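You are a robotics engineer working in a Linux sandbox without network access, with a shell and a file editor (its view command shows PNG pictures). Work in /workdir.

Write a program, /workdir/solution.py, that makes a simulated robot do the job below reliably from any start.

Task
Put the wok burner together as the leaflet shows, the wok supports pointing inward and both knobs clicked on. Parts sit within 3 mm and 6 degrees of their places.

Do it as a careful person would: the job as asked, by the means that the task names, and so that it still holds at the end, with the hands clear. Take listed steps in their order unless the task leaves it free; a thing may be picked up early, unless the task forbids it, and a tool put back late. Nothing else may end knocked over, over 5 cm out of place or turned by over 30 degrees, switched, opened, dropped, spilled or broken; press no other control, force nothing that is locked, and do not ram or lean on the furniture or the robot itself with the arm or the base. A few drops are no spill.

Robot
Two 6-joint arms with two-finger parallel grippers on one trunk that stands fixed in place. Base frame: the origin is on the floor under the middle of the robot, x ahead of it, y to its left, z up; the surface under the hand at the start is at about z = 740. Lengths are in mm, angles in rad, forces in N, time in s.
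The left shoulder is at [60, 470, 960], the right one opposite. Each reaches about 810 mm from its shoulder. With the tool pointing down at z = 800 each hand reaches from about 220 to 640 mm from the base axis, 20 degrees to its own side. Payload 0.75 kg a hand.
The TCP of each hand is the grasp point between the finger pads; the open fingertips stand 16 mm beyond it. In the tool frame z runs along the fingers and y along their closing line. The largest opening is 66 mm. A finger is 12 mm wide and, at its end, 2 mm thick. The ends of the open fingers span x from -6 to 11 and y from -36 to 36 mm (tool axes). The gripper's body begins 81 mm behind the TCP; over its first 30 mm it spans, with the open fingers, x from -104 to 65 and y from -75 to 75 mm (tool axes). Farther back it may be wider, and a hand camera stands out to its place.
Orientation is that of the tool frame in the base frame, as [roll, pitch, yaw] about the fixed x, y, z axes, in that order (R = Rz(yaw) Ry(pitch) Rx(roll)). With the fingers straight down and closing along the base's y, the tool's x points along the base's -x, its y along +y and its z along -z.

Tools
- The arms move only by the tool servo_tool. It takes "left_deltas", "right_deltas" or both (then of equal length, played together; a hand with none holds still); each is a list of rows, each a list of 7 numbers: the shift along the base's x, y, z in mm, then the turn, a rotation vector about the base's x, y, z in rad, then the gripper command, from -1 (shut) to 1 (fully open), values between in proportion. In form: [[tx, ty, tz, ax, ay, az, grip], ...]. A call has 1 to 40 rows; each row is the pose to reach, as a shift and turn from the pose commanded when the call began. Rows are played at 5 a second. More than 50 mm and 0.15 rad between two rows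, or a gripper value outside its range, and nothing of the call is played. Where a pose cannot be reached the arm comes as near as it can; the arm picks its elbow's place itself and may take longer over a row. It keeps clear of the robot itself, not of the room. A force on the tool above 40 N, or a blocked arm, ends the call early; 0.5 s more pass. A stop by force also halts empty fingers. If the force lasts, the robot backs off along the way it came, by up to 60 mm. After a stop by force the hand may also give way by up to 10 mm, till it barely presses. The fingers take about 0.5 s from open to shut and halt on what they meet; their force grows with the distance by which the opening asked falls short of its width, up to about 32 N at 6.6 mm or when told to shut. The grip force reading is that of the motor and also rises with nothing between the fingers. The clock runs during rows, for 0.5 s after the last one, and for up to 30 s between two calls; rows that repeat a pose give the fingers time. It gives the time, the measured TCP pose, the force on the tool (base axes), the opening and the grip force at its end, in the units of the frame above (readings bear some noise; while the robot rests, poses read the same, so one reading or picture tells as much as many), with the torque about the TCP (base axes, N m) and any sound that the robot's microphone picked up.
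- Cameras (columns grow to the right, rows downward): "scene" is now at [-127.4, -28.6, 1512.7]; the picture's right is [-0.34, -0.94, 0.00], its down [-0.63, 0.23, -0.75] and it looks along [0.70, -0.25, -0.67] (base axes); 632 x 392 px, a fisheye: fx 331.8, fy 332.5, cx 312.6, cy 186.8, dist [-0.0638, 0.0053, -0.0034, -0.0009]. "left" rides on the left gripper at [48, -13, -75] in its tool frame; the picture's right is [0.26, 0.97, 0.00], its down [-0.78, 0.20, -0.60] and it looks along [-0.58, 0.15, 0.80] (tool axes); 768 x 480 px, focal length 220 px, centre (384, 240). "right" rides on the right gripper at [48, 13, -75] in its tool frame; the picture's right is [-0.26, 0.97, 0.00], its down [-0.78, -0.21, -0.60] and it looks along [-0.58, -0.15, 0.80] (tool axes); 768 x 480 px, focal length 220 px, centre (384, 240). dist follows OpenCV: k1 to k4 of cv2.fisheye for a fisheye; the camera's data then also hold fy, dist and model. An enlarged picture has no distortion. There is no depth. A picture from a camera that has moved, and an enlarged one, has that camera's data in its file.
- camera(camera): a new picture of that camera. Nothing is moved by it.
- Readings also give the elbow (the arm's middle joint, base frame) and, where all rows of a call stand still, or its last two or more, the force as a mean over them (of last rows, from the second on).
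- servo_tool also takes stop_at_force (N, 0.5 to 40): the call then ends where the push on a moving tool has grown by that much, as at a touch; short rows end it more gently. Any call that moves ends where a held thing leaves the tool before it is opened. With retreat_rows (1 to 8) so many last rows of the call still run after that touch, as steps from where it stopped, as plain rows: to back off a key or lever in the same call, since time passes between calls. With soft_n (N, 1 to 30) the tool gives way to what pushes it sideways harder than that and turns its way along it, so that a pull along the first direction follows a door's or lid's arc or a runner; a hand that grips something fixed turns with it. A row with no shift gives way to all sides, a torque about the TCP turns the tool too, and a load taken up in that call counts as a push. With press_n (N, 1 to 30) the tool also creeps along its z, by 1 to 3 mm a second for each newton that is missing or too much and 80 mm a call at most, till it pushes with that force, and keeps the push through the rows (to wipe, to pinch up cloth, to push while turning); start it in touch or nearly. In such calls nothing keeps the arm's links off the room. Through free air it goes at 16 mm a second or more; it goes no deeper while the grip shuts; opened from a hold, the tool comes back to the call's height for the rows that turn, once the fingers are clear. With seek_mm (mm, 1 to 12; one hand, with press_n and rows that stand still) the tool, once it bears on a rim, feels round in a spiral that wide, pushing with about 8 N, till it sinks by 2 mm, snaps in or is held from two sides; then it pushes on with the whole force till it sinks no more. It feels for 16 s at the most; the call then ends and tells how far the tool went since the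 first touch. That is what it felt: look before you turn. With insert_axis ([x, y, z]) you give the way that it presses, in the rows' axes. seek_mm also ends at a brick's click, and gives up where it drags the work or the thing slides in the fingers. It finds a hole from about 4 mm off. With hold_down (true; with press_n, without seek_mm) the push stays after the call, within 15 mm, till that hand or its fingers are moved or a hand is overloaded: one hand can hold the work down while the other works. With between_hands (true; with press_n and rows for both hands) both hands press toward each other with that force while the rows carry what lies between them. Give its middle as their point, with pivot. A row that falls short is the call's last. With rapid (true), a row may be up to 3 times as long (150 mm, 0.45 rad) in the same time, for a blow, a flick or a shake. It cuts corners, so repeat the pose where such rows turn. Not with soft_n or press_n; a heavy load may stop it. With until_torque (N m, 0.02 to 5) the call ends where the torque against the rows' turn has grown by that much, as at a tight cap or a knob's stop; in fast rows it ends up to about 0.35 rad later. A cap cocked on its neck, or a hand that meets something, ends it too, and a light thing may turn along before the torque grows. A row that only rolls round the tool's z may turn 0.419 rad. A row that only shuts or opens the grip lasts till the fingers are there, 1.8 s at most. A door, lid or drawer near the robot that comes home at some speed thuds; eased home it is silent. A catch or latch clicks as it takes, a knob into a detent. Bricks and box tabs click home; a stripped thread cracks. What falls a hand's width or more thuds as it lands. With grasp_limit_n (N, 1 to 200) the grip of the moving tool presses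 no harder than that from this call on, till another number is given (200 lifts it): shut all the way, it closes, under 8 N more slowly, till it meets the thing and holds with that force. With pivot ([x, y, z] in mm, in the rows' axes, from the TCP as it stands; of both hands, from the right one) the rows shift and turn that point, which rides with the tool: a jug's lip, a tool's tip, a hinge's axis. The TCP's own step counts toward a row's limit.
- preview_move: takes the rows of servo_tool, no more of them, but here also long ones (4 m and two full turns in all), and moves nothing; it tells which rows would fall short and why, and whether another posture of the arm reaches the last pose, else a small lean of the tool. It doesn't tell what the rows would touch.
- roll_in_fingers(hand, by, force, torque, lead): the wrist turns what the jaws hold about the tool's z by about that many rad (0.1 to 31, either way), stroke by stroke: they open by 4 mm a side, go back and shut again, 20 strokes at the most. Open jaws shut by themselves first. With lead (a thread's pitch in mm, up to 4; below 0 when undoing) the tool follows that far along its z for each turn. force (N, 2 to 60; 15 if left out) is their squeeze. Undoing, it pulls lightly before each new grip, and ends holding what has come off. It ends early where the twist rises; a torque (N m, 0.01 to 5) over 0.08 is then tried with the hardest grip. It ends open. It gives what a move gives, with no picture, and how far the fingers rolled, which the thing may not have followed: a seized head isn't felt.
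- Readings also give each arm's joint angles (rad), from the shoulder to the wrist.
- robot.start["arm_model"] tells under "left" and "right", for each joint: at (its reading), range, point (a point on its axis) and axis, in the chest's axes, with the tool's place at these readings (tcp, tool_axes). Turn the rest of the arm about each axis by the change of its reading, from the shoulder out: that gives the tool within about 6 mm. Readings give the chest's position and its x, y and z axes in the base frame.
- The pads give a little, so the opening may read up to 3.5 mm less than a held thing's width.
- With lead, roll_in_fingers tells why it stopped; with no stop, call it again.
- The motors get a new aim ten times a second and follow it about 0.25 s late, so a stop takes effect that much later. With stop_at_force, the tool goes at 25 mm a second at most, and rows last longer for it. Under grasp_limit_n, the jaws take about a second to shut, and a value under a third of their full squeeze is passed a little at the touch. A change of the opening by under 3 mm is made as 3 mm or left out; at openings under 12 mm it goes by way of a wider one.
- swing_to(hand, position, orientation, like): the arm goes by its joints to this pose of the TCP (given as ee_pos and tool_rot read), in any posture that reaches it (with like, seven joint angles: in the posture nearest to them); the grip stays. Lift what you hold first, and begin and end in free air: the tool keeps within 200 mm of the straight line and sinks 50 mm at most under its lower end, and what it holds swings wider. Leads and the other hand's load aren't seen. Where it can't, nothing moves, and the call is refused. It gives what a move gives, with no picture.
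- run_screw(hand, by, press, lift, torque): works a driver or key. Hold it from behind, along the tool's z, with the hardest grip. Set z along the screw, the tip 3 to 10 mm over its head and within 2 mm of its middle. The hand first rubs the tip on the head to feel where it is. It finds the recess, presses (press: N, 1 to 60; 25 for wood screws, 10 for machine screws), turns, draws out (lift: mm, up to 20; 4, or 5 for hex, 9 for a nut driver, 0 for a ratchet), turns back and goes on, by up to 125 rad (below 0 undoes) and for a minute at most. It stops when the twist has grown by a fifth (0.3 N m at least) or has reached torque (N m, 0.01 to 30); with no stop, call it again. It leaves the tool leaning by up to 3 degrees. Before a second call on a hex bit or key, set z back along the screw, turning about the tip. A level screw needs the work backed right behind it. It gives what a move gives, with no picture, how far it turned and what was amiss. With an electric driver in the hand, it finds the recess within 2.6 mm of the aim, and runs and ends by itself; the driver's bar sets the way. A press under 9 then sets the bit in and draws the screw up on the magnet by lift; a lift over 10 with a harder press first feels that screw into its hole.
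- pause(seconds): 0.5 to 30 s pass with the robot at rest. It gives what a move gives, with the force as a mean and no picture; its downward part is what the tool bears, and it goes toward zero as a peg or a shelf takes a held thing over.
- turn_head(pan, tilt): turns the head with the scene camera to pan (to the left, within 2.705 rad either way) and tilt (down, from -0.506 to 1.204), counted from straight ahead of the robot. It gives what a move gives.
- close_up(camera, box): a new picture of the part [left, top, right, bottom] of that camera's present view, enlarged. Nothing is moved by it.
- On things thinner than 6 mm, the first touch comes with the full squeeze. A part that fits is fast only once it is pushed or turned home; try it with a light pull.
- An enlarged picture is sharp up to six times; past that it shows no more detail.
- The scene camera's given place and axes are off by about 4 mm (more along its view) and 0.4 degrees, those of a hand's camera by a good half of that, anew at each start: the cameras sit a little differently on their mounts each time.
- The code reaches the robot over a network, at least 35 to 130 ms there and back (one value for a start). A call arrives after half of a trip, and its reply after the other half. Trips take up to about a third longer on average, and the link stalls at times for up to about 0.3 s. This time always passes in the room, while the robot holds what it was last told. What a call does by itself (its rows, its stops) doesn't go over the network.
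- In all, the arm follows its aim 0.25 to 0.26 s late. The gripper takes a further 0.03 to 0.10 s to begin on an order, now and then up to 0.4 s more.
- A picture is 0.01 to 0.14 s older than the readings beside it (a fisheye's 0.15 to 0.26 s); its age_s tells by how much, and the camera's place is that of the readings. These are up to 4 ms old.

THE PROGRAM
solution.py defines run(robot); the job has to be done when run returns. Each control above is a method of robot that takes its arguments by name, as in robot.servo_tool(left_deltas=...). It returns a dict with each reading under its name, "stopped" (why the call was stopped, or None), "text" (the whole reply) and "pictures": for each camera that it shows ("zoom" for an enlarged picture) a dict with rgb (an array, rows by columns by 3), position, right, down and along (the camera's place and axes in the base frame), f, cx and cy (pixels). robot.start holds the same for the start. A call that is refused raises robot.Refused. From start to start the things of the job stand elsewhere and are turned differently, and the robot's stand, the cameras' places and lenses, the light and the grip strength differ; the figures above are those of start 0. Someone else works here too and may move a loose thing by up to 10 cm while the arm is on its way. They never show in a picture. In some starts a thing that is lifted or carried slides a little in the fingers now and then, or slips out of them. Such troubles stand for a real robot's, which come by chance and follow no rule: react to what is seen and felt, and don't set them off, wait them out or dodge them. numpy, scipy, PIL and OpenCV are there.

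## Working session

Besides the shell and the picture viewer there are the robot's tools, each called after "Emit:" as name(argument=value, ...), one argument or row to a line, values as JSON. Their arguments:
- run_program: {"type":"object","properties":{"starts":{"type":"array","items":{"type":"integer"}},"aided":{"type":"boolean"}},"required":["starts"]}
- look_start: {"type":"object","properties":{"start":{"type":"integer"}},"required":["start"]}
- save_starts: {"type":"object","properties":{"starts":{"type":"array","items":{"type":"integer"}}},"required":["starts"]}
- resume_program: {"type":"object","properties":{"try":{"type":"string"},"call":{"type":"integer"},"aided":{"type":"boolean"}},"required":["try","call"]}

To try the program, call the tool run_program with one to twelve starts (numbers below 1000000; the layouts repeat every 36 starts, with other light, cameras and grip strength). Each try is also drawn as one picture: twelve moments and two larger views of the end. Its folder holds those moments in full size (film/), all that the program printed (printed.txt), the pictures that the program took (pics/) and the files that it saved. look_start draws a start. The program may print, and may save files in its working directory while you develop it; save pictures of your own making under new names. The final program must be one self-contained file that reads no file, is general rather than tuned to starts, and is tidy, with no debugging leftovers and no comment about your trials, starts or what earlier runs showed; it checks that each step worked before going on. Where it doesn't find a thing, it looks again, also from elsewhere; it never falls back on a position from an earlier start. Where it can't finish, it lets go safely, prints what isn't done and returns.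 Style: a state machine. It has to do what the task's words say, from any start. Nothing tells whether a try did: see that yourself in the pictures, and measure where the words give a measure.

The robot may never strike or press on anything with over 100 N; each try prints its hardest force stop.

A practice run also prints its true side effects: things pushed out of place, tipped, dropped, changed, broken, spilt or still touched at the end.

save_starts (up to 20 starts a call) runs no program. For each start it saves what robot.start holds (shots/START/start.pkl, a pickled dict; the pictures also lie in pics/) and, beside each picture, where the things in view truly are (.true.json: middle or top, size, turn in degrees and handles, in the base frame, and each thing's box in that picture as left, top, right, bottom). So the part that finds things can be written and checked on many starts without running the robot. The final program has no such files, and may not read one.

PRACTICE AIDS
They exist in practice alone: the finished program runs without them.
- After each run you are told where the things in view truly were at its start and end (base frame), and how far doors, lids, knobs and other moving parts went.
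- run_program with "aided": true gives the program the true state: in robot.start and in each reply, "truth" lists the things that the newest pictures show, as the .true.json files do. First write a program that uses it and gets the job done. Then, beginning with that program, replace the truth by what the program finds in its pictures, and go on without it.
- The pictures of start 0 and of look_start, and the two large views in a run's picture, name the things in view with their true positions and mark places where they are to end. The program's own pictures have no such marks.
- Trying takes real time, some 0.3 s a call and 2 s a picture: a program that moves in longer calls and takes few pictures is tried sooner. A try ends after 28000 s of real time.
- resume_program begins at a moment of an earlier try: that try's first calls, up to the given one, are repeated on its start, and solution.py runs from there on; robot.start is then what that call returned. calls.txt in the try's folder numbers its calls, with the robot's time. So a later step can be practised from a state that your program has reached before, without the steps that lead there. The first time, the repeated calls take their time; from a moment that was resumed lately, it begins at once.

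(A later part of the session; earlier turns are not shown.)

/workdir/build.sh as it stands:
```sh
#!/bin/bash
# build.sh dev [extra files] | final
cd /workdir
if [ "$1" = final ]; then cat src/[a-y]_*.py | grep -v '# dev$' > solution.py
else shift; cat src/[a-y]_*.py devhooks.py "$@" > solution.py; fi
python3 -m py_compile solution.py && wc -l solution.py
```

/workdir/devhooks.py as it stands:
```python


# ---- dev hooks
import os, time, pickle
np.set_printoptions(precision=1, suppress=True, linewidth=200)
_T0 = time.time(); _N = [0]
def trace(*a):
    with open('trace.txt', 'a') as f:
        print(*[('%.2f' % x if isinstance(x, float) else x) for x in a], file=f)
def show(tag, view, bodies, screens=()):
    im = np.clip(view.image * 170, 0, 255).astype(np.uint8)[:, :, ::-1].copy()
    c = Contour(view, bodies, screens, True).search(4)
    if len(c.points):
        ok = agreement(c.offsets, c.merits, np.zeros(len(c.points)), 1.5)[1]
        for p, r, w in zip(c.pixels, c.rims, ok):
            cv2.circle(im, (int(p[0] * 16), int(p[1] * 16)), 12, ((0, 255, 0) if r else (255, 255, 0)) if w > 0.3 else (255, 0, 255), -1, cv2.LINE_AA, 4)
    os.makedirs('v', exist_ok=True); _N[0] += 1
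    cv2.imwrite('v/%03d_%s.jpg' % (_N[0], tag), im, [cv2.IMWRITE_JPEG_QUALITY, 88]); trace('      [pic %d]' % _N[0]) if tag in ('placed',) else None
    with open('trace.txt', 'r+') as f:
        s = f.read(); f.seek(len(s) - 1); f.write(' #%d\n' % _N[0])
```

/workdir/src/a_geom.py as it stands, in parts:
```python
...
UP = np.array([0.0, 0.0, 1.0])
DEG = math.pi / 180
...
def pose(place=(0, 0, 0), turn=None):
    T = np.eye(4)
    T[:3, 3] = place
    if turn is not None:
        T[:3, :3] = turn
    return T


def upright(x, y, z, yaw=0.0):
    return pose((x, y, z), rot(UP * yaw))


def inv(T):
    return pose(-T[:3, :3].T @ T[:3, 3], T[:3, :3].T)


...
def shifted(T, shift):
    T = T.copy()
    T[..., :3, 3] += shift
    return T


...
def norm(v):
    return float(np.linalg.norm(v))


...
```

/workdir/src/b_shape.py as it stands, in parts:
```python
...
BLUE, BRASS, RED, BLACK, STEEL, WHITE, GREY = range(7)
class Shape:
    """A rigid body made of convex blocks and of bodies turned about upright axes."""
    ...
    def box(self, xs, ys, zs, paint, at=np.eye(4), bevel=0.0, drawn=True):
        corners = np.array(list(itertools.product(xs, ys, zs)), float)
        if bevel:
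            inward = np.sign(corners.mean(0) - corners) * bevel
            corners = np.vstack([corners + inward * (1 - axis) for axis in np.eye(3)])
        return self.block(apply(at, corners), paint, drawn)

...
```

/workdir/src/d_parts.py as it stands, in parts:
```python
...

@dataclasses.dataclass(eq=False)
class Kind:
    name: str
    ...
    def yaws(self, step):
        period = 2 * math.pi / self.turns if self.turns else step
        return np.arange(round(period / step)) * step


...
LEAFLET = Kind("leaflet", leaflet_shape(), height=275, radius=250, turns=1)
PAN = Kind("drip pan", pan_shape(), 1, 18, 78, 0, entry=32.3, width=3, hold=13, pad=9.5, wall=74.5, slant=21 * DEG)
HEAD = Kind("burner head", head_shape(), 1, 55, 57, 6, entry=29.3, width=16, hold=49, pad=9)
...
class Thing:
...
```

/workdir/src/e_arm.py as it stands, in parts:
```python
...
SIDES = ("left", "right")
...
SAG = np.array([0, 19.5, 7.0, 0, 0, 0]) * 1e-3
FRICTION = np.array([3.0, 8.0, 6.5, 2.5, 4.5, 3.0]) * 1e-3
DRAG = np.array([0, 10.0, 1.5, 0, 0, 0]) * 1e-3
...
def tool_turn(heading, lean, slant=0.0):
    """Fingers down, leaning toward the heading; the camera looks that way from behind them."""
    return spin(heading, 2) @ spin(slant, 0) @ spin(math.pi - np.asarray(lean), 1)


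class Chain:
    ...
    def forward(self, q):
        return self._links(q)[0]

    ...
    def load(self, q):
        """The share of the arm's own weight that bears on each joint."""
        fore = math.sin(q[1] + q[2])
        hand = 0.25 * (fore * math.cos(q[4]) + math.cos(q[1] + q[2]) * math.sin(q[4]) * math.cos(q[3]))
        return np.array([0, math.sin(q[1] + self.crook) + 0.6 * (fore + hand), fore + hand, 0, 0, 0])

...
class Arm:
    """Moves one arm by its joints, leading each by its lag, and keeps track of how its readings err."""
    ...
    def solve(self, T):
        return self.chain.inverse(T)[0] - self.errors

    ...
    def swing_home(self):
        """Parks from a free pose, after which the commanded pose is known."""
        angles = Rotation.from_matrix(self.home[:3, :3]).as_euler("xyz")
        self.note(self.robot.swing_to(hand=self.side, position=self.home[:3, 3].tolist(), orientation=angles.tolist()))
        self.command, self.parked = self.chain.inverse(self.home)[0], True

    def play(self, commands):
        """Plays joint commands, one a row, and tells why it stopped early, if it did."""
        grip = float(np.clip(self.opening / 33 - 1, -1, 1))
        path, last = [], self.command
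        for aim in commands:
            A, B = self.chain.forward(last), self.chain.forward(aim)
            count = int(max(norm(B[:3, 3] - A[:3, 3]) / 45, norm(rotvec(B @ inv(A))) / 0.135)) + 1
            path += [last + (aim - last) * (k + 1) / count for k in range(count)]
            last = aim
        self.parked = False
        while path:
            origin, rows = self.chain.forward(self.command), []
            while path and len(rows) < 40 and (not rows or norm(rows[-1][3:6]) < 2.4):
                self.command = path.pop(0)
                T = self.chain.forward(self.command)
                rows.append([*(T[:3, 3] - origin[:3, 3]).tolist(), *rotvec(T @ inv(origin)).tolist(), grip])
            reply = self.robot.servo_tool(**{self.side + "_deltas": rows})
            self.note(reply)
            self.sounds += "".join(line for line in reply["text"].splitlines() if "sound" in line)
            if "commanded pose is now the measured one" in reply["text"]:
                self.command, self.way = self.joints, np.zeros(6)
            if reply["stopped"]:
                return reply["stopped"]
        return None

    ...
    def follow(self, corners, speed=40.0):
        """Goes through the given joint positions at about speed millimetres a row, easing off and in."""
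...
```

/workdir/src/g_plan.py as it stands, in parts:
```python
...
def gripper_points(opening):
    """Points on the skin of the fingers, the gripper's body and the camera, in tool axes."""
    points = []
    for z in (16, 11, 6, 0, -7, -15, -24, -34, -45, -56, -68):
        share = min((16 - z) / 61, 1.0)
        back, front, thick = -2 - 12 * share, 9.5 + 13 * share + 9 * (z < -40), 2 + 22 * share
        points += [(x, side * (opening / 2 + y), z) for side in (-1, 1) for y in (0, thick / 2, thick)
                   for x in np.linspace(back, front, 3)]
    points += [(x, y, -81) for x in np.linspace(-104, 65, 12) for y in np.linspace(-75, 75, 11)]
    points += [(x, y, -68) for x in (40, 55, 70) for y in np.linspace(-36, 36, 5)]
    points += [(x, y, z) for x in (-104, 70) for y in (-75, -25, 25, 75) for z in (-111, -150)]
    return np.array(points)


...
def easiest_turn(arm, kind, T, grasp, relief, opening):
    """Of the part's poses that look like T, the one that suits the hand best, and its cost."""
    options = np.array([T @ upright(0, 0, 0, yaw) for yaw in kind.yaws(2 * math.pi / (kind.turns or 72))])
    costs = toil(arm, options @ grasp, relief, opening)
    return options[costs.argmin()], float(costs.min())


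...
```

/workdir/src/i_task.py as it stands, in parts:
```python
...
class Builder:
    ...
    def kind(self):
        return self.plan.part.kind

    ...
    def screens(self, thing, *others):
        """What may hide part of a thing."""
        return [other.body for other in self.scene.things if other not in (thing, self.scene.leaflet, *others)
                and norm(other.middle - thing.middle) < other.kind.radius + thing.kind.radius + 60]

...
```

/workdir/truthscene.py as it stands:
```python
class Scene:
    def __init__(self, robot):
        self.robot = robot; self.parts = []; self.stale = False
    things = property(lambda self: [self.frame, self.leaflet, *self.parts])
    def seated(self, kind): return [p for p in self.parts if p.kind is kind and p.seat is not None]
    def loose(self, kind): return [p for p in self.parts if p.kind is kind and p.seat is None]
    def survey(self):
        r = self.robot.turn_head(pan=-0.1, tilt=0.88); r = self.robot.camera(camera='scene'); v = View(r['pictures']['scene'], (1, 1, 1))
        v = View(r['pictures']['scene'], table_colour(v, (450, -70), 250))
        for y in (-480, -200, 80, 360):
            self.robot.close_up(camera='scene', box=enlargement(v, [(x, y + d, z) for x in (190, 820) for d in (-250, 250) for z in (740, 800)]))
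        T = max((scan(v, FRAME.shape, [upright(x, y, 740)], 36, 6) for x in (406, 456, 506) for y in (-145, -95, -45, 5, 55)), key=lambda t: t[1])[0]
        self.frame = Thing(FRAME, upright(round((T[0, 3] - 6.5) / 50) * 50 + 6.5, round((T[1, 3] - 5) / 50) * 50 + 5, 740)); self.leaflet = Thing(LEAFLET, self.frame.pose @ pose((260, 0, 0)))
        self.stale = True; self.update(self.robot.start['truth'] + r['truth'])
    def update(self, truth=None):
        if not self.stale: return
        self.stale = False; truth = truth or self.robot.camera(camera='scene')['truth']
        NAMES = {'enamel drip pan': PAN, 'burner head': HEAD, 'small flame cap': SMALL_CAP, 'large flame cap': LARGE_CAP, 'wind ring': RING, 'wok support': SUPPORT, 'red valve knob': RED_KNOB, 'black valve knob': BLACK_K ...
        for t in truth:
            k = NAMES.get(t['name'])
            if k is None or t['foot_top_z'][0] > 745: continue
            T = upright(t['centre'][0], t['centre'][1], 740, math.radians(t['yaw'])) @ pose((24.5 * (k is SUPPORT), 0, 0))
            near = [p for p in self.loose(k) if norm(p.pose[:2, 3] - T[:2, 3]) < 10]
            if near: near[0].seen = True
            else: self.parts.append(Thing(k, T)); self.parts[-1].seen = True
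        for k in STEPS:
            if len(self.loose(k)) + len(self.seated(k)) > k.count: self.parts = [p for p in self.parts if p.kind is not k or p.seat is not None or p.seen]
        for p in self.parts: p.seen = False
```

```bash
cd /workdir; python3 - <<'E'
import re
def sub(f,a,b,n=1):
    s=open(f).read(); assert a in s,(f,a); open(f,'w').write(s.replace(a,b,n))
sub('src/d_parts.py','''@dataclasses.dataclass(eq=False)
class Kind:''','''def surroundings_shape():
    """What to keep clear of round the worktop, seen from the frame: the wall, the side table and its load."""
    s = Shape().box((460, 520), (-700, 700), (0, 600), WHITE, drawn=False)
    s.box((10, 460), (-800, -538), (0, 128), WHITE, drawn=False)
    return s.box((110, 460), (-800, -620), (0, 350), WHITE, drawn=False)


@dataclasses.dataclass(eq=False)
class Kind:''')
sub('src/d_parts.py','''PAN = Kind(''','''SURROUNDINGS = Kind("surroundings", surroundings_shape(), radius=800)
PAN = Kind(''')
sub('src/g_plan.py','''for z in (-111, -150)]
''','''for z in (-111, -150)]
    points += [(x, y, z) for x in (-45, 45) for y in (-45, 45) for z in (-190, -240)]
''')
sub('src/g_plan.py','''    options = np.array([T @ upright(0, 0, 0, yaw) for yaw in kind.yaws(2 * math.pi / (kind.turns or 72))])
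''','''    count = kind.turns or 72
    options = np.array([T @ upright(0, 0, 0, k * 2 * math.pi / count) for k in range(count)])
''')
sub('truthscene.py','[self.frame, self.leaflet, *self.parts]','[self.frame, self.leaflet, self.room, *self.parts]')
sub('truthscene.py','''        self.stale = True; self.update''','''        self.room = Thing(SURROUNDINGS, self.frame.pose); self.stale = True; self.update''')
sub('src/i_task.py','(thing, self.scene.leaflet, *others)','(thing, self.scene.leaflet, self.scene.room, *others)')
sub('src/e_arm.py','''            self.sounds += ''','''            _off = inv(self.chain.forward(self.command)) @ self.read  # dev
            if reply["stopped"] or norm(_off[:3, 3]) > 35 or len(reply["text"].splitlines()) != 21: trace("!!", _off[:3, 3], [l for l in reply["text"].splitlines() if not l.startswith(("left_", "right_", "chest", "head", "t:"))])  # dev
            self.sounds += ''')
E
sed -i 's/or len(reply\["text"\].splitlines()) != 21: trace/or len([l for l in reply["text"].splitlines() if not l.startswith(("left_", "right_", "chest", "head", "t:"))]) > _N[1]: trace/' src/e_arm.py; sed -i 's/_N = \[0\]/_N = [0, 1]/' devhooks.py; ./build.sh dev truthscene.py; python3 - <<'E'
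import pickle
L=pickle.load(open('/workdir/runs/006_start0/log.pkl','rb'))
for l in L[:3]: print({k:(v if k=='text' else '') for k,v in l.items()})
E
```

```text
1473 solution.py
{'tag': '', 'cam': '', 'pic': '', 'state': '', 'truth': ''}
{'tag': '', 'cam': '', 'pic': '', 'state': '', 'truth': ''}
{'tag': '', 'cam': '', 'pic': '', 'state': '', 'truth': ''}
```

Emit:
run_program(
  starts=[4,8],
  aided=true,
)

```text
start 4: the program crashed; ended at 266 s after 168 calls; force stops 0; side effects: none; picture: runs/010_start4/film.png
truly, at the start (base frame, mm): enamel drip pan middle [576.0, -464.0, 749.0], turned 2.0 degrees; burner head middle [264.0, 171.0, 767.0], turned 126.0 degrees; small flame cap middle [384.0, -299.0, 752.0], turned 114.0 degrees; small flame cap middle [293.0, -449.0, 752.0], turned -141.0 degrees; small flame cap middle [304.0, -217.0, 752.0], turned 56.0 degrees; small flame cap middle [229.0, 29.0, 752.0], turned 155.0 degrees; small flame cap middle [392.0, -218.0, 752.0], turned -38.0 degrees; small flame cap middle [495.0, -259.0, 752.0], turned 5.0 degrees; large flame cap middle [268.0, -366.0, 752.0], turned -13.0 degrees; wind ring middle [449.0, 198.0, 770.0], turned -92.0 degrees; wok support middle [412.0, -515.0, 757.0], turned 7.0 degrees; wok support middle [388.0, -421.0, 757.0], turned -59.0 degrees; wok support middle [589.0, 354.0, 757.0], turned -72.0 degrees; wok support middle [392.0, 413.0, 757.0], turned -50.0 degrees; red valve knob middle [260.0, 318.0, 751.0], turned 30.0 degrees; black valve knob middle [624.0, 216.0, 751.0], turned -1.0 degrees
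truly, at the end (base frame, mm): enamel drip pan middle [406.0, -44.0, 773.0], turned 39.0 degrees; burner head middle [406.0, -46.0, 794.0], turned -150.0 degrees; small flame cap middle [384.0, -299.0, 752.0], turned 114.0 degrees; small flame cap middle [293.0, -449.0, 752.0], turned -141.0 degrees; small flame cap middle [304.0, -217.0, 752.0], turned 56.0 degrees; small flame cap middle [229.0, 29.0, 752.0], turned 155.0 degrees; small flame cap middle [392.0, -218.0, 752.0], turned -38.0 degrees; small flame cap middle [495.0, -259.0, 752.0], turned 5.0 degrees; large flame cap middle [406.0, -45.0, 818.0], turned 130.0 degrees; wind ring middle [449.0, 198.0, 770.0], turned -92.0 degrees; wok support middle [412.0, -515.0, 757.0], turned 7.0 degrees; wok support middle [388.0, -421.0, 757.0], turned -59.0 degrees; wok support middle [589.0, 354.0, 757.0], turned -72.0 degrees; wok support middle [392.0, 413.0, 757.0], turned -50.0 degrees; red valve knob middle [260.0, 318.0, 751.0], turned 30.0 degrees; black valve knob middle [624.0, 216.0, 751.0], turned -1.0 degrees
Traceback (most recent call last):
  File "solution.py", line 1423, in run
    state = state()
  File "solution.py", line 1257, in approach
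    self.travel(arm, shifted(part.pose @ grasp, way_in * HOVER))
    ~~~~~~~~~~~^^^^^^^^^^^^^^^^^^^^^^^^^^^^^^^^^^^^^^^^^^^^^^^^^
  File "solution.py", line 1190, in travel
    stopped = arm.follow(route(arm, goal, self.relief(carried), points), 36.0 if carried is None else 26.0)
  File "solution.py", line 780, in follow
    return self.track(np.array([np.interp(marks, length, column) for column in np.array(dense).T]).T)
           ~~~~~~~~~~^^^^^^^^^^^^^^^^^^^^^^^^^^^^^^^^^^^^^^^^^^^^^^^^^^^^^^^^^^^^^^^^^^^^^^^^^^^^^^^^
  File "solution.py", line 758, in track
    stopped = self.play(commands)
  File "solution.py", line 737, in play
    reply = self.robot.servo_tool(**{self.side + "_deltas": rows})
Refused: row 10 steps farther than a row can; nothing moved

start 8: the program ran to its end; ended at 747 s after 534 calls; force stops 0; side effects: none; picture: runs/010_start8/film.png
truly, at the start (base frame, mm): enamel drip pan middle [529.0, -209.0, 749.0], turned -96.0 degrees; burner head middle [379.0, 257.0, 767.0], turned -179.0 degrees; small flame cap middle [280.0, -1.0, 752.0], turned -118.0 degrees; small flame cap middle [401.0, -245.0, 752.0], turned 106.0 degrees; small flame cap middle [352.0, -216.0, 752.0], turned -139.0 degrees; small flame cap middle [339.0, -146.0, 752.0], turned -152.0 degrees; small flame cap middle [377.0, -446.0, 752.0], turned 77.0 degrees; large flame cap middle [482.0, -389.0, 752.0], turned 179.0 degrees; wind ring middle [574.0, 335.0, 770.0], turned 178.0 degrees; wok support middle [362.0, -310.0, 757.0], turned -153.0 degrees; wok support middle [603.0, -340.0, 757.0], turned -23.0 degrees; wok support middle [398.0, 452.0, 757.0], turned -141.0 degrees; wok support middle [652.0, 490.0, 757.0], turned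 -26.0 degrees; red valve knob middle [339.0, 367.0, 751.0], turned 84.0 degrees; black valve knob middle [425.0, 369.0, 751.0], turned -114.0 degrees; burner frame middle [440.0, 5.0, 785.0], turned -90.0 degrees
truly, at the end (base frame, mm): enamel drip pan middle [456.0, 4.0, 773.0], turned -51.0 degrees; burner head middle [456.0, 5.0, 794.0], turned -152.0 degrees; small flame cap middle [495.0, -19.0, 818.0], turned -154.0 degrees; small flame cap middle [459.0, 51.0, 818.0], turned -146.0 degrees; small flame cap middle [418.0, 30.0, 819.0], turned 163.0 degrees; small flame cap middle [497.0, 27.0, 818.0], turned 120.0 degrees; small flame cap middle [455.0, -41.0, 818.0], turned -131.0 degrees; small flame cap middle [358.0, -21.0, 775.0], turned -29.0 degrees; large flame cap middle [456.0, 5.0, 818.0], turned -83.0 degrees; wind ring middle [457.0, 5.0, 794.0], turned 116.0 degrees; wok support middle [383.0, -68.0, 827.0], turned -135.0 degrees; wok support middle [528.0, -68.0, 827.0], turned -45.0 degrees; wok support middle [530.0, 76.0, 827.0], turned 50.0 degrees; wok support middle [383.0, 78.0, 827.0], turned 135.0 degrees; red valve knob middle [339.0, 367.0, 751.0], turned 84.0 degrees; black valve knob middle [425.0, 369.0, 751.0], turned -114.0 degrees
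not done: 1 x red knob
not done: 1 x black knob
```

```bash
cd /workdir; grep -v -E "assembly|  frame|  head|\[pic" runs/010_start8/trace.txt | sed -E 's/ +/ /g' | cut -c1-130 | awk '/^ hold/{h=$2" "$NF; next} {print $0 (/^insert|^carry/?" |"h:"")}' | grep -v "^look" | head -230
```

```text
calibrate left 0.76 [ -7. -9.6 11.2 -6.9 -33.2 -6.6] [-3. -0.4 0.2] #1
calibrate left 0.74 [ -7.1 -8.8 12.1 -8.5 -31.9 -6.6] [-3. -0.4 0.2] #2
calibrate right 0.71 [ -9.7 6.2 -19.6 8.1 35.4 28.3] [ 2.5 -1. 0.5] #3
calibrate right 0.68 [-10. 5.2 -18.9 11.1 39.8 30.1] [ 2.5 -1. 0.5] #4
== drip pan right [ 529. -209.] seat 0 spot None lean 21.56 cost 0.20
at grasp [-0.6 -0.2 1.4] [ 0.1 0.2 -0. ]
gap 2.00 None
carry cost 0.67 |0.50 #7
insert 0 aim 48.30 [ 1.5 -4.5 45.2] tilt 1.13 turn 0.00 |0.50 #9
insert 1 aim 34.80 [-1.9 4.3 33.7] tilt 1.95 turn 0.00 |0.84 #10
!! [ 6.9 23.6 25.6] ["right joints allow a turn about the tool's z of: [3.665, -2.269]"]
insert 2 aim 34.80 [-0.4 0.2 33.2] tilt 0.82 turn 0.00 |0.83 #11
insert 3 aim 25.30 [ 0.4 2. 30. ] tilt 1.86 turn 0.00 |0.84 #12
insert 4 aim 34.80 [-1. -0.7 29.9] tilt 1.69 turn 0.00 |0.83 #13
!! [ 9.9 23.9 27.3] ["right joints allow a turn about the tool's z of: [3.665, -2.269]"]
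insert 5 aim 34.80 [ 0.3 0.4 35. ] tilt 1.28 turn 0.00 |0.82 #14
insert 6 aim 25.30 [-0.5 -0.1 26.7] tilt 0.93 turn 0.00 |0.83 #15
insert 7 aim -2.00 [ 0.4 -0.3 0.8] tilt 0.64 turn 0.00 |0.85 #16
placed 0.87 [ 0.3 -0.5 0.4] [-0. 0. -0.] 
== burner head left [379. 257.] seat 0 spot None lean 20.00 cost 0.86
at grasp [-0.6 0.2 0.6] [-0.2 -0.2 0. ]
gap 15.50 None
carry cost 0.30 |0.79 #20
insert 0 aim 45.30 [-2.1 -6.7 40.5] tilt 1.02 turn 0.38 |0.81 #22
insert 1 aim 31.80 [-0.7 1.2 30.5] tilt 0.14 turn 0.03 |0.82 #23
insert 2 aim 31.80 [ 1.3 -0.4 30.2] tilt 0.55 turn 0.47 |0.81 #24
insert 3 aim 31.80 [ 1.2 -0.2 31.6] tilt 0.67 turn 0.21 |0.81 #25
insert 4 aim 31.80 [ 0.1 -0.1 33. ] tilt 0.64 turn 0.32 |0.81 #26
insert 5 aim 22.30 [-0.3 -0.4 21.3] tilt 0.77 turn 0.38 |0.81 #27
insert 6 aim -2.00 [0.4 0.6 0.6] tilt 0.25 turn 0.34 |0.77 #28
!! [20.1 -2.5 32.2] ["left joints allow a turn about the tool's z of: [2.793, -3.142]"]
placed 0.80 [ 0.5 -0.1 0.4] [0.1 0. 0.3] 
== large cap right [ 482. -389.] seat 0 spot None lean 25.00 cost 0.98
at grasp [-0.3 0.3 -0.7] [-0.7 -0. -0. ]
gap 31.30 None
carry cost 0.14 |0.69 #32
insert 0 aim 33 [ 2.6 3.4 30.8] tilt 0.43 turn 0.00 |0.68 #34
insert 1 aim 19.50 [-0.5 1.7 21.5] tilt 0.42 turn 0.00 |0.69 #35
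insert 2 aim 19.50 [-0. 0.4 18.5] tilt 0.88 turn 0.00 |0.69 #36
insert 3 aim 10 [ 0.3 -0.2 10.5] tilt 0.22 turn 0.00 |0.72 #37
insert 4 aim -2.00 [ 0.2 -0.1 0.9] tilt 0.20 turn 0.00 |0.72 #38
!! [24.3 0.4 30. ] ["right joints allow a turn about the tool's z of: [2.967, -2.967]"]
placed 0.70 [ 0.3 -0.2 0.9] [ 0.2 -0.1 -0. ] 
== small cap left [280. -1.] seat 2 spot None lean 30.00 cost 2.18
at grasp [-0.7 -0.2 -0.3] [ 0.3 -0. -0.1]
gap 24.30 None
carry cost 1.22 |0.53 #42
insert 0 aim 33 [-1.2 -1.2 34.1] tilt 0.44 turn 0.00 |0.73 #44
insert 1 aim 19.50 [-1.7 3.8 25.6] tilt 0.34 turn 0.00 |0.73 #45
insert 2 aim 19.50 [-1.2 -1.4 15.9] tilt 0.55 turn 0.00 |0.73 #46
!! [28.8 -0.5 30.8] ["left joints allow a turn about the tool's z of: [2.967, -3.142]"]
insert 3 aim 19.50 [ 0.6 -2.6 19.2] tilt 0.88 turn 0.00 |0.71 #47
!! [29.4 -0.9 30. ] ["left joints allow a turn about the tool's z of: [2.967, -3.142]"]
insert 4 aim 19.50 [ 0.3 -1. 20.9] tilt 0.47 turn 0.00 |0.71 #48
!! [25.3 -0.9 28. ] ["left joints allow a turn about the tool's z of: [2.967, -3.142]"]
insert 5 aim 19.50 [-0.2 0.4 20.3] tilt 0.30 turn 0.00 |0.73 #49
insert 6 aim 10 [-0.6 -0.4 14.7] tilt 0.45 turn 0.00 |0.69 #50
insert 7 aim 19.50 [-0.3 -0.5 14.8] tilt 0.27 turn 0.00 |0.71 #51
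insert 8 aim 10 [-0.9 2.4 15.6] tilt 0.68 turn 0.00 |0.72 #52
insert 9 aim 19.50 [-0.1 -0.1 13.9] tilt 0.98 turn 0.00 |0.72 #53
insert 10 aim -2.00 [-0.2 0.1 -0.3] tilt 1.70 turn 0.00 |0.59 #54
!! [28.9 -0.5 30.6] ["left joints allow a turn about the tool's z of: [2.967, -2.967]"]
placed 0.62 [ 0.1 -0.1 0.8] [ 0. -0.1 0. ] 
== small cap right [ 339. -146.] seat 3 spot None lean 35.00 cost 2.73
at grasp [-0.1 -0.6 0.8] [0.1 0.1 0. ]
gap 22.70 None
carry cost 2.69 |0.73 #58
insert 0 aim 33 [-0.2 0.5 32.2] tilt 0.30 turn 0.00 |0.75 #60
insert 1 aim 19.50 [-0.3 2.5 16.9] tilt 0.58 turn 0.00 |0.75 #61
insert 2 aim 19.50 [ 0.1 -0.1 16.1] tilt 0.24 turn 0.00 |0.75 #62
insert 3 aim 10 [ 0.3 -0.4 10.8] tilt 0.43 turn 0.00 |0.73 #63
insert 4 aim -2.00 [ 0.1 -0.2 1. ] tilt 0.47 turn 0.00 |0.65 #64
!! [32.4 2.9 28.8] ["right joints allow a turn about the tool's z of: [3.316, -2.793]"]
placed 0.66 [ 0.1 -0.3 0.9] [-0.1 -0. -0. ] 
== small cap right [ 401. -245.] seat 4 spot None lean 30.00 cost 2.69
at grasp [ 0.1 -0.7 0. ] [ 0.1 0.3 -0. ]
gap 22.70 None
carry cost 1.37 |0.74 #68
insert 0 aim 33 [-0. 1.6 32. ] tilt 0.15 turn 0.00 |0.75 #70
insert 1 aim 19.50 [ 1.7 1.4 16.6] tilt 0.62 turn 0.00 |0.75 #71
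insert 2 aim 19.50 [ 1. -0.4 17.3] tilt 0.46 turn 0.00 |0.69 #72
insert 3 aim 19.50 [ 0.7 0.5 17.1] tilt 0.28 turn 0.00 |0.74 #73
insert 4 aim 19.50 [ 1.1 0.8 17.3] tilt 0.45 turn 0.00 |0.74 #74
insert 5 aim 19.50 [ 1. 0.4 18.5] tilt 0.65 turn 0.00 |0.71 #75
insert 6 aim 19.50 [-0. 0.3 19. ] tilt 0.41 turn 0.00 |0.74 #76
insert 7 aim 10 [ 0.1 -0.3 9.4] tilt 0.42 turn 0.00 |0.74 #77
insert 8 aim -2.00 [-0.8 -0.3 0.8] tilt 0.63 turn 0.00 |0.74 #78
!! [28.5 5.1 31.1] ["right joints allow a turn about the tool's z of: [3.316, -2.618]"]
placed 0.69 [-0.6 -0.2 0.6] [-0.3 -0.2 -0. ] 
== small cap right [ 352. -216.] seat 5 spot None lean 20.00 cost 1.51
at grasp [-0.7 0. 0.4] [-0. 0. 0.]
gap 22.30 None
carry cost 0.82 |0.70 #82
insert 0 aim 33 [-0.7 1.8 32.2] tilt 0.39 turn 0.00 |0.71 #84
insert 1 aim 19.50 [ 0.3 -1.8 20.2] tilt 0.18 turn 0.00 |0.62 #85
insert 2 aim 19.50 [-0.3 -0. 19.7] tilt 0.35 turn 0.00 |0.62 #86
insert 3 aim 10 [-0.3 -0.2 9.6] tilt 0.83 turn 0.00 |0.62 #87
insert 4 aim -2.00 [-0.3 -0.5 1. ] tilt 0.86 turn 0.00 |0.62 #88
!! [22. -0.1 31.7] ["right joints allow a turn about the tool's z of: [2.967, -2.967]"]
placed 0.66 [-0.1 -0.4 1.1] [ 0.1 -0.1 -0. ] 
== small cap right [ 377. -446.] seat 1 spot None lean 15.00 cost 0.73
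at grasp [ 0.4 -0.2 1.6] [ 0.1 0.4 -0.3]
gap 22.30 None
carry cost 0.16 |0.69 #92
insert 0 aim 33 [ 0.5 1.8 31.8] tilt 0.33 turn 0.00 |0.45 #94
insert 1 aim 19.50 [-3. 1.2 23.6] tilt 0.21 turn 0.00 |0.45 #95
insert 2 aim 19.50 [-1.6 0. 20.5] tilt 0.33 turn 0.00 |0.40 #96
insert 3 aim 19.50 [-1.5 0.1 20.3] tilt 0.36 turn 0.00 |0.43 #97
insert 4 aim 19.50 [ 1.4 -0.4 19. ] tilt 1.15 turn 0.00 |0.51 #98
insert 5 aim 19.50 [-0.8 -0.2 18.5] tilt 0.66 turn 0.00 |0.43 #99
insert 6 aim 19.50 [-0.4 0.5 18.6] tilt 0.85 turn 0.00 |0.47 #100
insert 7 aim 10 [ 0.5 -0.2 9.3] tilt 0.27 turn 0.00 |0.53 #101
insert 8 aim -2.00 [-0.1 0.3 1.1] tilt 0.26 turn 0.00 |0.54 #102
!! [18. 5.8 32. ] ["right joints allow a turn about the tool's z of: [3.491, -2.443]"]
placed 0.64 [-0. 0.4 1.2] [ 0.1 -0.1 -0. ] 
== small cap right [ 659. -472.] seat 0 spot None lean 35.00 cost 3.39
at grasp [ 0.4 0.1 -0.3] [-0. 0.8 -0.3]
gap 22.70 None
carry cost 0.89 |0.35 #106
insert 0 aim 33 [ 0.9 -0.6 32.2] tilt 0.94 turn 0.00 |0.30 #108
insert 1 aim 19.50 [ 0.7 -0.5 20.7] tilt 1.59 turn 0.00 |0.29 #109
insert 2 aim 19.50 [-0.2 0.5 19.5] tilt 1.06 turn 0.00 |0.29 #110
insert 3 aim 10 [-0.2 1.1 19.3] tilt 1.21 turn 0.00 |0.30 #111
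insert 4 aim 19.50 [-0.2 1.4 19.2] tilt 1.05 turn 0.00 |0.32 #112
insert 5 aim 19.50 [-0.7 1.3 19.2] tilt 1.13 turn 0.00 |0.30 #113
insert 6 aim 19.50 [-0.9 0.3 19.1] tilt 2.09 turn 0.00 |0.35 #114
insert 7 aim 19.50 [-1.6 -0.5 19. ] tilt 3.09 turn 0.00 |0.37 #115
insert 8 aim 19.50 [-1. 0. 19.5] tilt 1.38 turn 0.00 |0.37 #116
insert 9 aim 19.50 [ 0.2 -0. 20. ] tilt 2.30 turn 0.00 |0.36 #117
insert 10 aim 19.50 [ 0.5 -0.7 20.1] tilt 2.47 turn 0.00 |0.35 #118
insert 11 aim 19.50 [ 0.5 -1. 19.8] tilt 2.12 turn 0.00 |0.35 #119
placed 0.06 [-0.1 0.3 21.6] [ 0. -1.7 -0. ] 
== wind ring left [574. 335.] seat 0 spot None lean 15.00 cost 0.12
at grasp [ 0. -0.2 0. ] [ 0.2 -0. -0.2]
gap 1.80 None
!! [21.8 -0. 30.9] ["left joints allow a turn about the tool's z of: [2.967, -2.967]"]
carry cost 0.06 |0.68 #123
insert 0 aim 35 [-1.8 4.9 32.2] tilt 0.40 turn 0.00 |0.78 #125
insert 1 aim 21.50 [-0.3 0.8 20. ] tilt 0.81 turn 0.00 |0.77 #126
insert 2 aim 21.50 [ 1. -1.3 19.8] tilt 1.30 turn 0.00 |0.77 #127
insert 3 aim 21.50 [-0.5 -0.9 20. ] tilt 0.92 turn 0.00 |0.78 #128
insert 4 aim 21.50 [-0.4 1. 19. ] tilt 0.48 turn 0.00 |0.76 #129
!! [17.9 -6.1 33.1] ["left joints allow a turn about the tool's z of: [2.443, -3.491]"]
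insert 5 aim 21.50 [ 1. -1.7 19.5] tilt 0.79 turn 0.00 |0.79 #130
!! [19. -6.2 34.1] ["left joints allow a turn about the tool's z of: [2.443, -3.491]"]
insert 6 aim 21.50 [ 1.1 -0.4 19.8] tilt 0.47 turn 0.00 |0.77 #131
!! [19.1 -6.2 34.4] ["left joints allow a turn about the tool's z of: [2.443, -3.491]"]
insert 7 aim 21.50 [ 0.6 -0.8 20.3] tilt 0.35 turn 0.00 |0.78 #132
!! [17.7 -5.6 31.7] ["left joints allow a turn about the tool's z of: [2.443, -3.491]"]
insert 8 aim 21.50 [-1. -0.6 24.5] tilt 0.35 turn 0.00 |0.77 #133
insert 9 aim 21.50 [ 1.7 0.3 21.2] tilt 0.19 turn 0.00 |0.77 #134
insert 10 aim 21.50 [ 1. 1.1 21.5] tilt 0.25 turn 0.00 |0.76 #135
insert 11 aim 21.50 [ 0.5 -0.1 22.4] tilt 0.55 turn 0.00 |0.77 #136
placed 0.36 [ 1.3 -1.1 10.7] [-0.8 -1.6 -0. ] 
== wok support right [ 625.6 -349.6] seat 3 spot None lean 25.00 cost 3.91
at grasp [-0. -0.7 -0. ] [ 0.1 -0.3 0. ]
gap 29.00 None
!! [31. 1.3 26.7] ["right joints allow a turn about the tool's z of: [2.967, -3.142]"]
carry cost 3.76 |0.77 #140
insert 0 aim 34.70 [-0.5 -1.1 31.2] tilt 0.60 turn 0.01 |0.78 #142
insert 1 aim 21.20 [-0.8 0.5 20.3] tilt 0.47 turn 0.00 |0.77 #143
insert 2 aim 21.20 [-0.8 0.5 20.1] tilt 0.60 turn 0.04 |0.76 #144
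insert 3 aim 21.20 [ 1. 0.5 20. ] tilt 0.62 turn 0.02 |0.78 #145
insert 4 aim 21.20 [ 0.1 -0.7 19.1] tilt 0.87 turn 0.18 |0.77 #146
insert 5 aim 11.70 [-0.9 -2. 14.6] tilt 1.33 turn 0.02 |0.75 #147
insert 6 aim -2.00 [ 3.4 -0.9 12.2] tilt 3.11 turn 0.63 |0.31 #148
!! [23.7 -5.7 32.5] ["right joints allow a turn about the tool's z of: [1.92, -4.014]"]
placed 0.13 [ 4.5 -3.7 14.6] [-4.9 -1.4 -0. ] 
== wok support left [379. 436.6] seat 0 spot None lean 35.00 cost 3.02
at grasp [ 0.7 -0.9 -0.2] [0. 0.3 0.2]
gap 29.30 None
carry cost 1.84 |0.90 #152
insert 0 aim 34.70 [ 0.7 4.4 32.8] tilt 0.60 turn 0.36 |0.56 #154
insert 1 aim 21.20 [ 1.6 -0.8 23.3] tilt 0.26 turn 0.57 |0.62 #155
insert 2 aim 21.20 [ 1.9 -1.9 22.2] tilt 0.18 turn 0.09 |0.58 #156
insert 3 aim 21.20 [-0.1 0.7 20.3] tilt 0.74 turn 0.06 |0.57 #157
insert 4 aim 11.70 [ 0.4 -2.2 16.7] tilt 0.48 turn 0.41 |0.58 #158
insert 5 aim 21.20 [ 0.2 -0. 16.6] tilt 0.39 turn 0.41 |0.55 #159
insert 6 aim 11.70 [-0.1 0.7 17.2] tilt 0.73 turn 0.39 |0.57 #160
!! [24.5 -7.5 29.7] ["left joints allow a turn about the tool's z of: [1.571, -4.363]"]
insert 7 aim 21.20 [ 0.8 1.4 23.8] tilt 0.60 turn 0.36 |0.60 #161
insert 8 aim 21.20 [ 0.5 1.2 19.8] tilt 0.07 turn 0.14 |0.59 #162
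!! [24.5 -6.7 26.2] ["left joints allow a turn about the tool's z of: [1.571, -4.363]"]
insert 9 aim 21.20 [ 1.1 -0.1 20. ] tilt 0.36 turn 0.19 |0.55 #163
!! [24.1 -6.3 25.8] ["left joints allow a turn about the tool's z of: [1.571, -4.363]"]
insert 10 aim 21.20 [ 0.7 -0.5 20.3] tilt 0.47 turn 0.18 |0.57 #164
!! [23.2 -5.4 25.7] ["left joints allow a turn about the tool's z of: [1.571, -4.363]"]
insert 11 aim 21.20 [-1. 0. 21.1] tilt 0.57 turn 0.10 |0.58 #165
!! [22. -5.7 29.1] ["left joints allow a turn about the tool's z of: [1.745, -4.363]"]
placed 0.15 [ 0.2 -0.5 18.7] [-0.9 0.1 0.1] 
== wok support left [674. 479.3] seat 1 spot None lean 20.00 cost 2.29
at grasp [ 0.3 0.4 -0.3] [ 0. -0. -0.1]
gap 29.20 None
!! [28.8 0.8 34.9] ["left joints allow a turn about the tool's z of: [3.142, -2.967]"]
carry cost 1.00 |0.86 #169
insert 0 aim 34.70 [-0.7 3.5 34.9] tilt 0.74 turn 0.14 |0.72 #171
insert 1 aim 21.20 [-6. -1.2 24.9] tilt 2.28 turn 0.41 |0.73 #172
insert 2 aim 21.20 [-1.4 0.4 22.2] tilt 1.39 turn 0.48 |0.75 #173
insert 3 aim 21.20 [-1.6 0.4 22.2] tilt 1.38 turn 0.52 |0.77 #174
insert 4 aim 21.20 [-1.4 0.4 22.3] tilt 1.33 turn 0.53 |0.74 #175
insert 5 aim 21.20 [-1.5 0.4 22.4] tilt 1.31 turn 0.54 |0.75 #176
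insert 6 aim 21.20 [-2.6 0.4 22. ] tilt 1.43 turn 0.34 |0.75 #177
insert 7 aim 21.20 [-2.5 0.4 21.9] tilt 1.43 turn 0.23 |0.75 #178
insert 8 aim 21.20 [-2.4 0.4 21.7] tilt 1.42 turn 0.25 |0.75 #179
insert 9 aim 21.20 [-2.3 0.4 21.7] tilt 1.45 turn 0.23 |0.74 #180
insert 10 aim 21.20 [-1.9 0.4 21.3] tilt 1.41 turn 0.21 |0.74 #181
insert 11 aim 21.20 [-1.7 0.4 21.1] tilt 1.43 turn 0.21 |0.76 #182
placed 0.17 [-2.3 -1.1 20.1] [-0.9 0. 2.6] 
!! [-231. -120.8 77.4] ['left hand out of reach, approached as far as the arm can: row 5 (row 5: joint 5 at its end (1 is at the s
!! [ -40.2 -257.9 81.9] ["left joints allow a turn about the tool's z of: [1.222, -4.712]"]
== wok support right [ 340.2 -321.1] seat 2 spot None lean 0.00 cost 0.27
at grasp [ 0.3 -0.6 0.3] [ 0.1 0.1 -0. ]
gap 29.20 None
carry cost 0.00 |0.76 #186
insert 0 aim 34.70 [-0.5 6.7 33.3] tilt 0.28 turn 1.16 |0.69 #188
insert 1 aim 21.20 [-4.2 0.8 23.7] tilt 0.55 turn 0.18 |0.60 #189
insert 2 aim 21.20 [ 0.7 -0.5 21.3] tilt 1.43 turn 0.34 |0.54 #190
insert 3 aim 21.20 [ 0.3 -1.7 21.4] tilt 1.26 turn 0.20 |0.51 #191
insert 4 aim 21.20 [-1. 0.8 21.4] tilt 1.33 turn 0.46 |0.58 #192
insert 5 aim 21.20 [-0.8 -0.8 21.3] tilt 1.19 turn 0.05 |0.54 #193
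insert 6 aim 21.20 [ 0.1 1.1 21. ] tilt 1.71 turn 0.40 |0.55 #194
insert 7 aim 21.20 [ 0.1 1.1 21.2] tilt 1.76 turn 0.03 |0.55 #195
insert 8 aim 21.20 [ 0.1 1.1 21.3] tilt 1.80 turn 0.05 |0.57 #196
insert 9 aim 21.20 [ 1.7 -0.5 21.4] tilt 1.89 turn 0.09 |0.52 #197
insert 10 aim 21.20 [ 0.2 -0.7 21.1] tilt 1.59 turn 0.08 |0.55 #198
insert 11 aim 21.20 [-0. 0.2 21.3] tilt 1.84 turn 0.07 |0.54 #199
placed 0.36 [ 0.2 0.5 17.4] [ 1.2 -2.8 2.2] 
== red knob left [339. 367.] seat 0 spot None lean 0.00 cost 0.68
!! [-54.1 154.2 33.2] ['left hand out of reach, approached as far as the arm can: row 13 (row 13: joint 5, 6 at its end (1 is at t
!! [ -88.3 -133.9 28.3] ["left joints allow a turn about the tool's z of: [1.571, -4.538]"]
```

View /workdir/runs/010_start8/film.png

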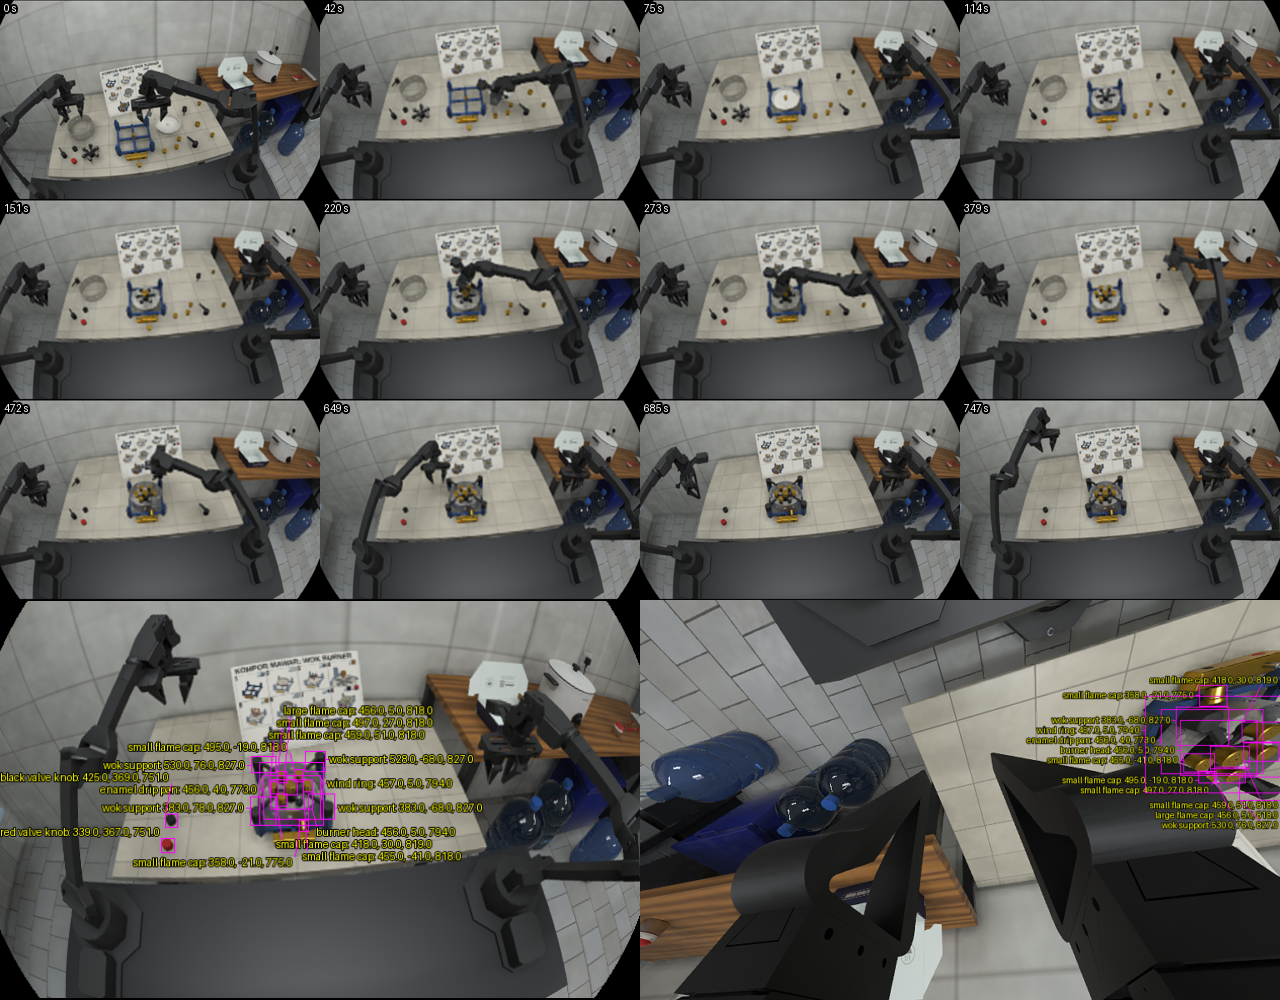

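```bash
cd /workdir; cat > exp2.py <<'E'

def run(robot):
    rng = np.random.default_rng(1); log = []
    arms = [Arm(robot, s) for s in SIDES]
    for a in arms: a.swing_home()
    for arm, sg in zip(arms, (1, -1)):
        goal = pose((420, sg * 60, 900), tool_turn(-sg * 0.7, 20 * DEG))
        arm.follow([arm.solve(shifted(goal, UP * 100)), arm.solve(goal)])
        q0 = arm.joints
        for n in range(70):
            method = 'ABCDE'[n % 5]
            aim = q0 + rng.normal(0, 0.006, 6); start = arm.joints; way = np.sign(aim - start)
            load = arm.chain.load(aim); d = FRICTION + DRAG * np.abs(load); c = aim - SAG * load
            end = c + way * d; before = arm.command
            if method == 'A': cmds = [end]
            if method == 'B':
                first = start - SAG * load + way * d
                cmds = [first + (end - first) * k / 6 for k in range(7)]
            if method == 'C': cmds = [c + way * (d * s + e) * (-1) ** k for k, (s, e) in enumerate(zip(np.linspace(1.25, 0.75, 10), np.linspace(0.002, -0.001, 10))) for _ in range(2)] + [c]
            if method == 'D': cmds = [c + way * (d * s + e) * (-1) ** k for k, (s, e) in enumerate(zip(np.linspace(1.8, 0.8, 14), np.linspace(0.004, 0, 14)))] + [c]
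            if method == 'E':
                way = np.ones(6); cmds = [c - way * (d + 0.006)] * 2 + [c + way * d]
            arm.play(cmds)
            log.append(dict(side=arm.side, method=method, aim=aim, start=start, way=way, before=before, cmd=arm.command, end=arm.joints, d=d, c=c))
            if n % 10 == 0:
                arm.play([arm.command] * 5); log[-1]['later'] = arm.joints
        arm.follow([arm.solve(shifted(goal, UP * 100)), arm.solve(arm.home)])
    pickle.dump(log, open('log.pkl', 'wb'))
E
./build.sh dev exp2.py; sed -i 's/if reply\["stopped"\] or norm(_off\[:3, 3\]) > 35 or .*> _N\[1\]: trace/if reply["stopped"] or norm(_off[:3, 3]) > 60 or "out of reach" in reply["text"] or "sound" in reply["text"] or "heard" in reply["text"]: trace/; s/"chest", "head", "t:"))\])  # dev/"chest", "head", "t:", "left joints allow", "right joints allow"))])  # dev/' src/e_arm.py; grep -n '"!!"' src/e_arm.py; grep '!!' runs/010_start8/trace.txt | grep -v "joints allow a turn about the tool's z of: \[[-0-9., ]*\]\"\]$" | cut -c1-600| head; grep '!!' runs/010_start8/trace.txt | tail -5 | cut -c1-700
```

```text
1471 solution.py
158:            if reply["stopped"] or norm(_off[:3, 3]) > 60 or "out of reach" in reply["text"] or "sound" in reply["text"] or "heard" in reply["text"]: trace("!!", _off[:3, 3], [l for l in reply["text"].splitlines() if not l.startswith(("left_", "right_", "chest", "head", "t:", "left joints allow", "right joints allow"))])  # dev
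!! [-54.3 -87.6  -7.7] ["left joints allow a turn about the tool's z of: [1.745, -4.189]"]
!! [-54.1 -87.5  -7.7] ["left joints allow a turn about the tool's z of: [1.745, -4.189]"]
!! [-100.    -2.1   12.2] ["left joints allow a turn about the tool's z of: [1.047, -5.061]"]
!! [-100.1   -2.    11.6] ["left joints allow a turn about the tool's z of: [1.047, -5.061]"]
!! [-225.7 -261.6  -68.1] ['left hand out of reach, approached as far as the arm can: row 12 (row 12: joint 5 at its end (1 is at the shoulder); short by 31.0 mm and 0.017 rad)', "left joints allow a turn about the tool's z of: [0.175, -5.76]"]
```

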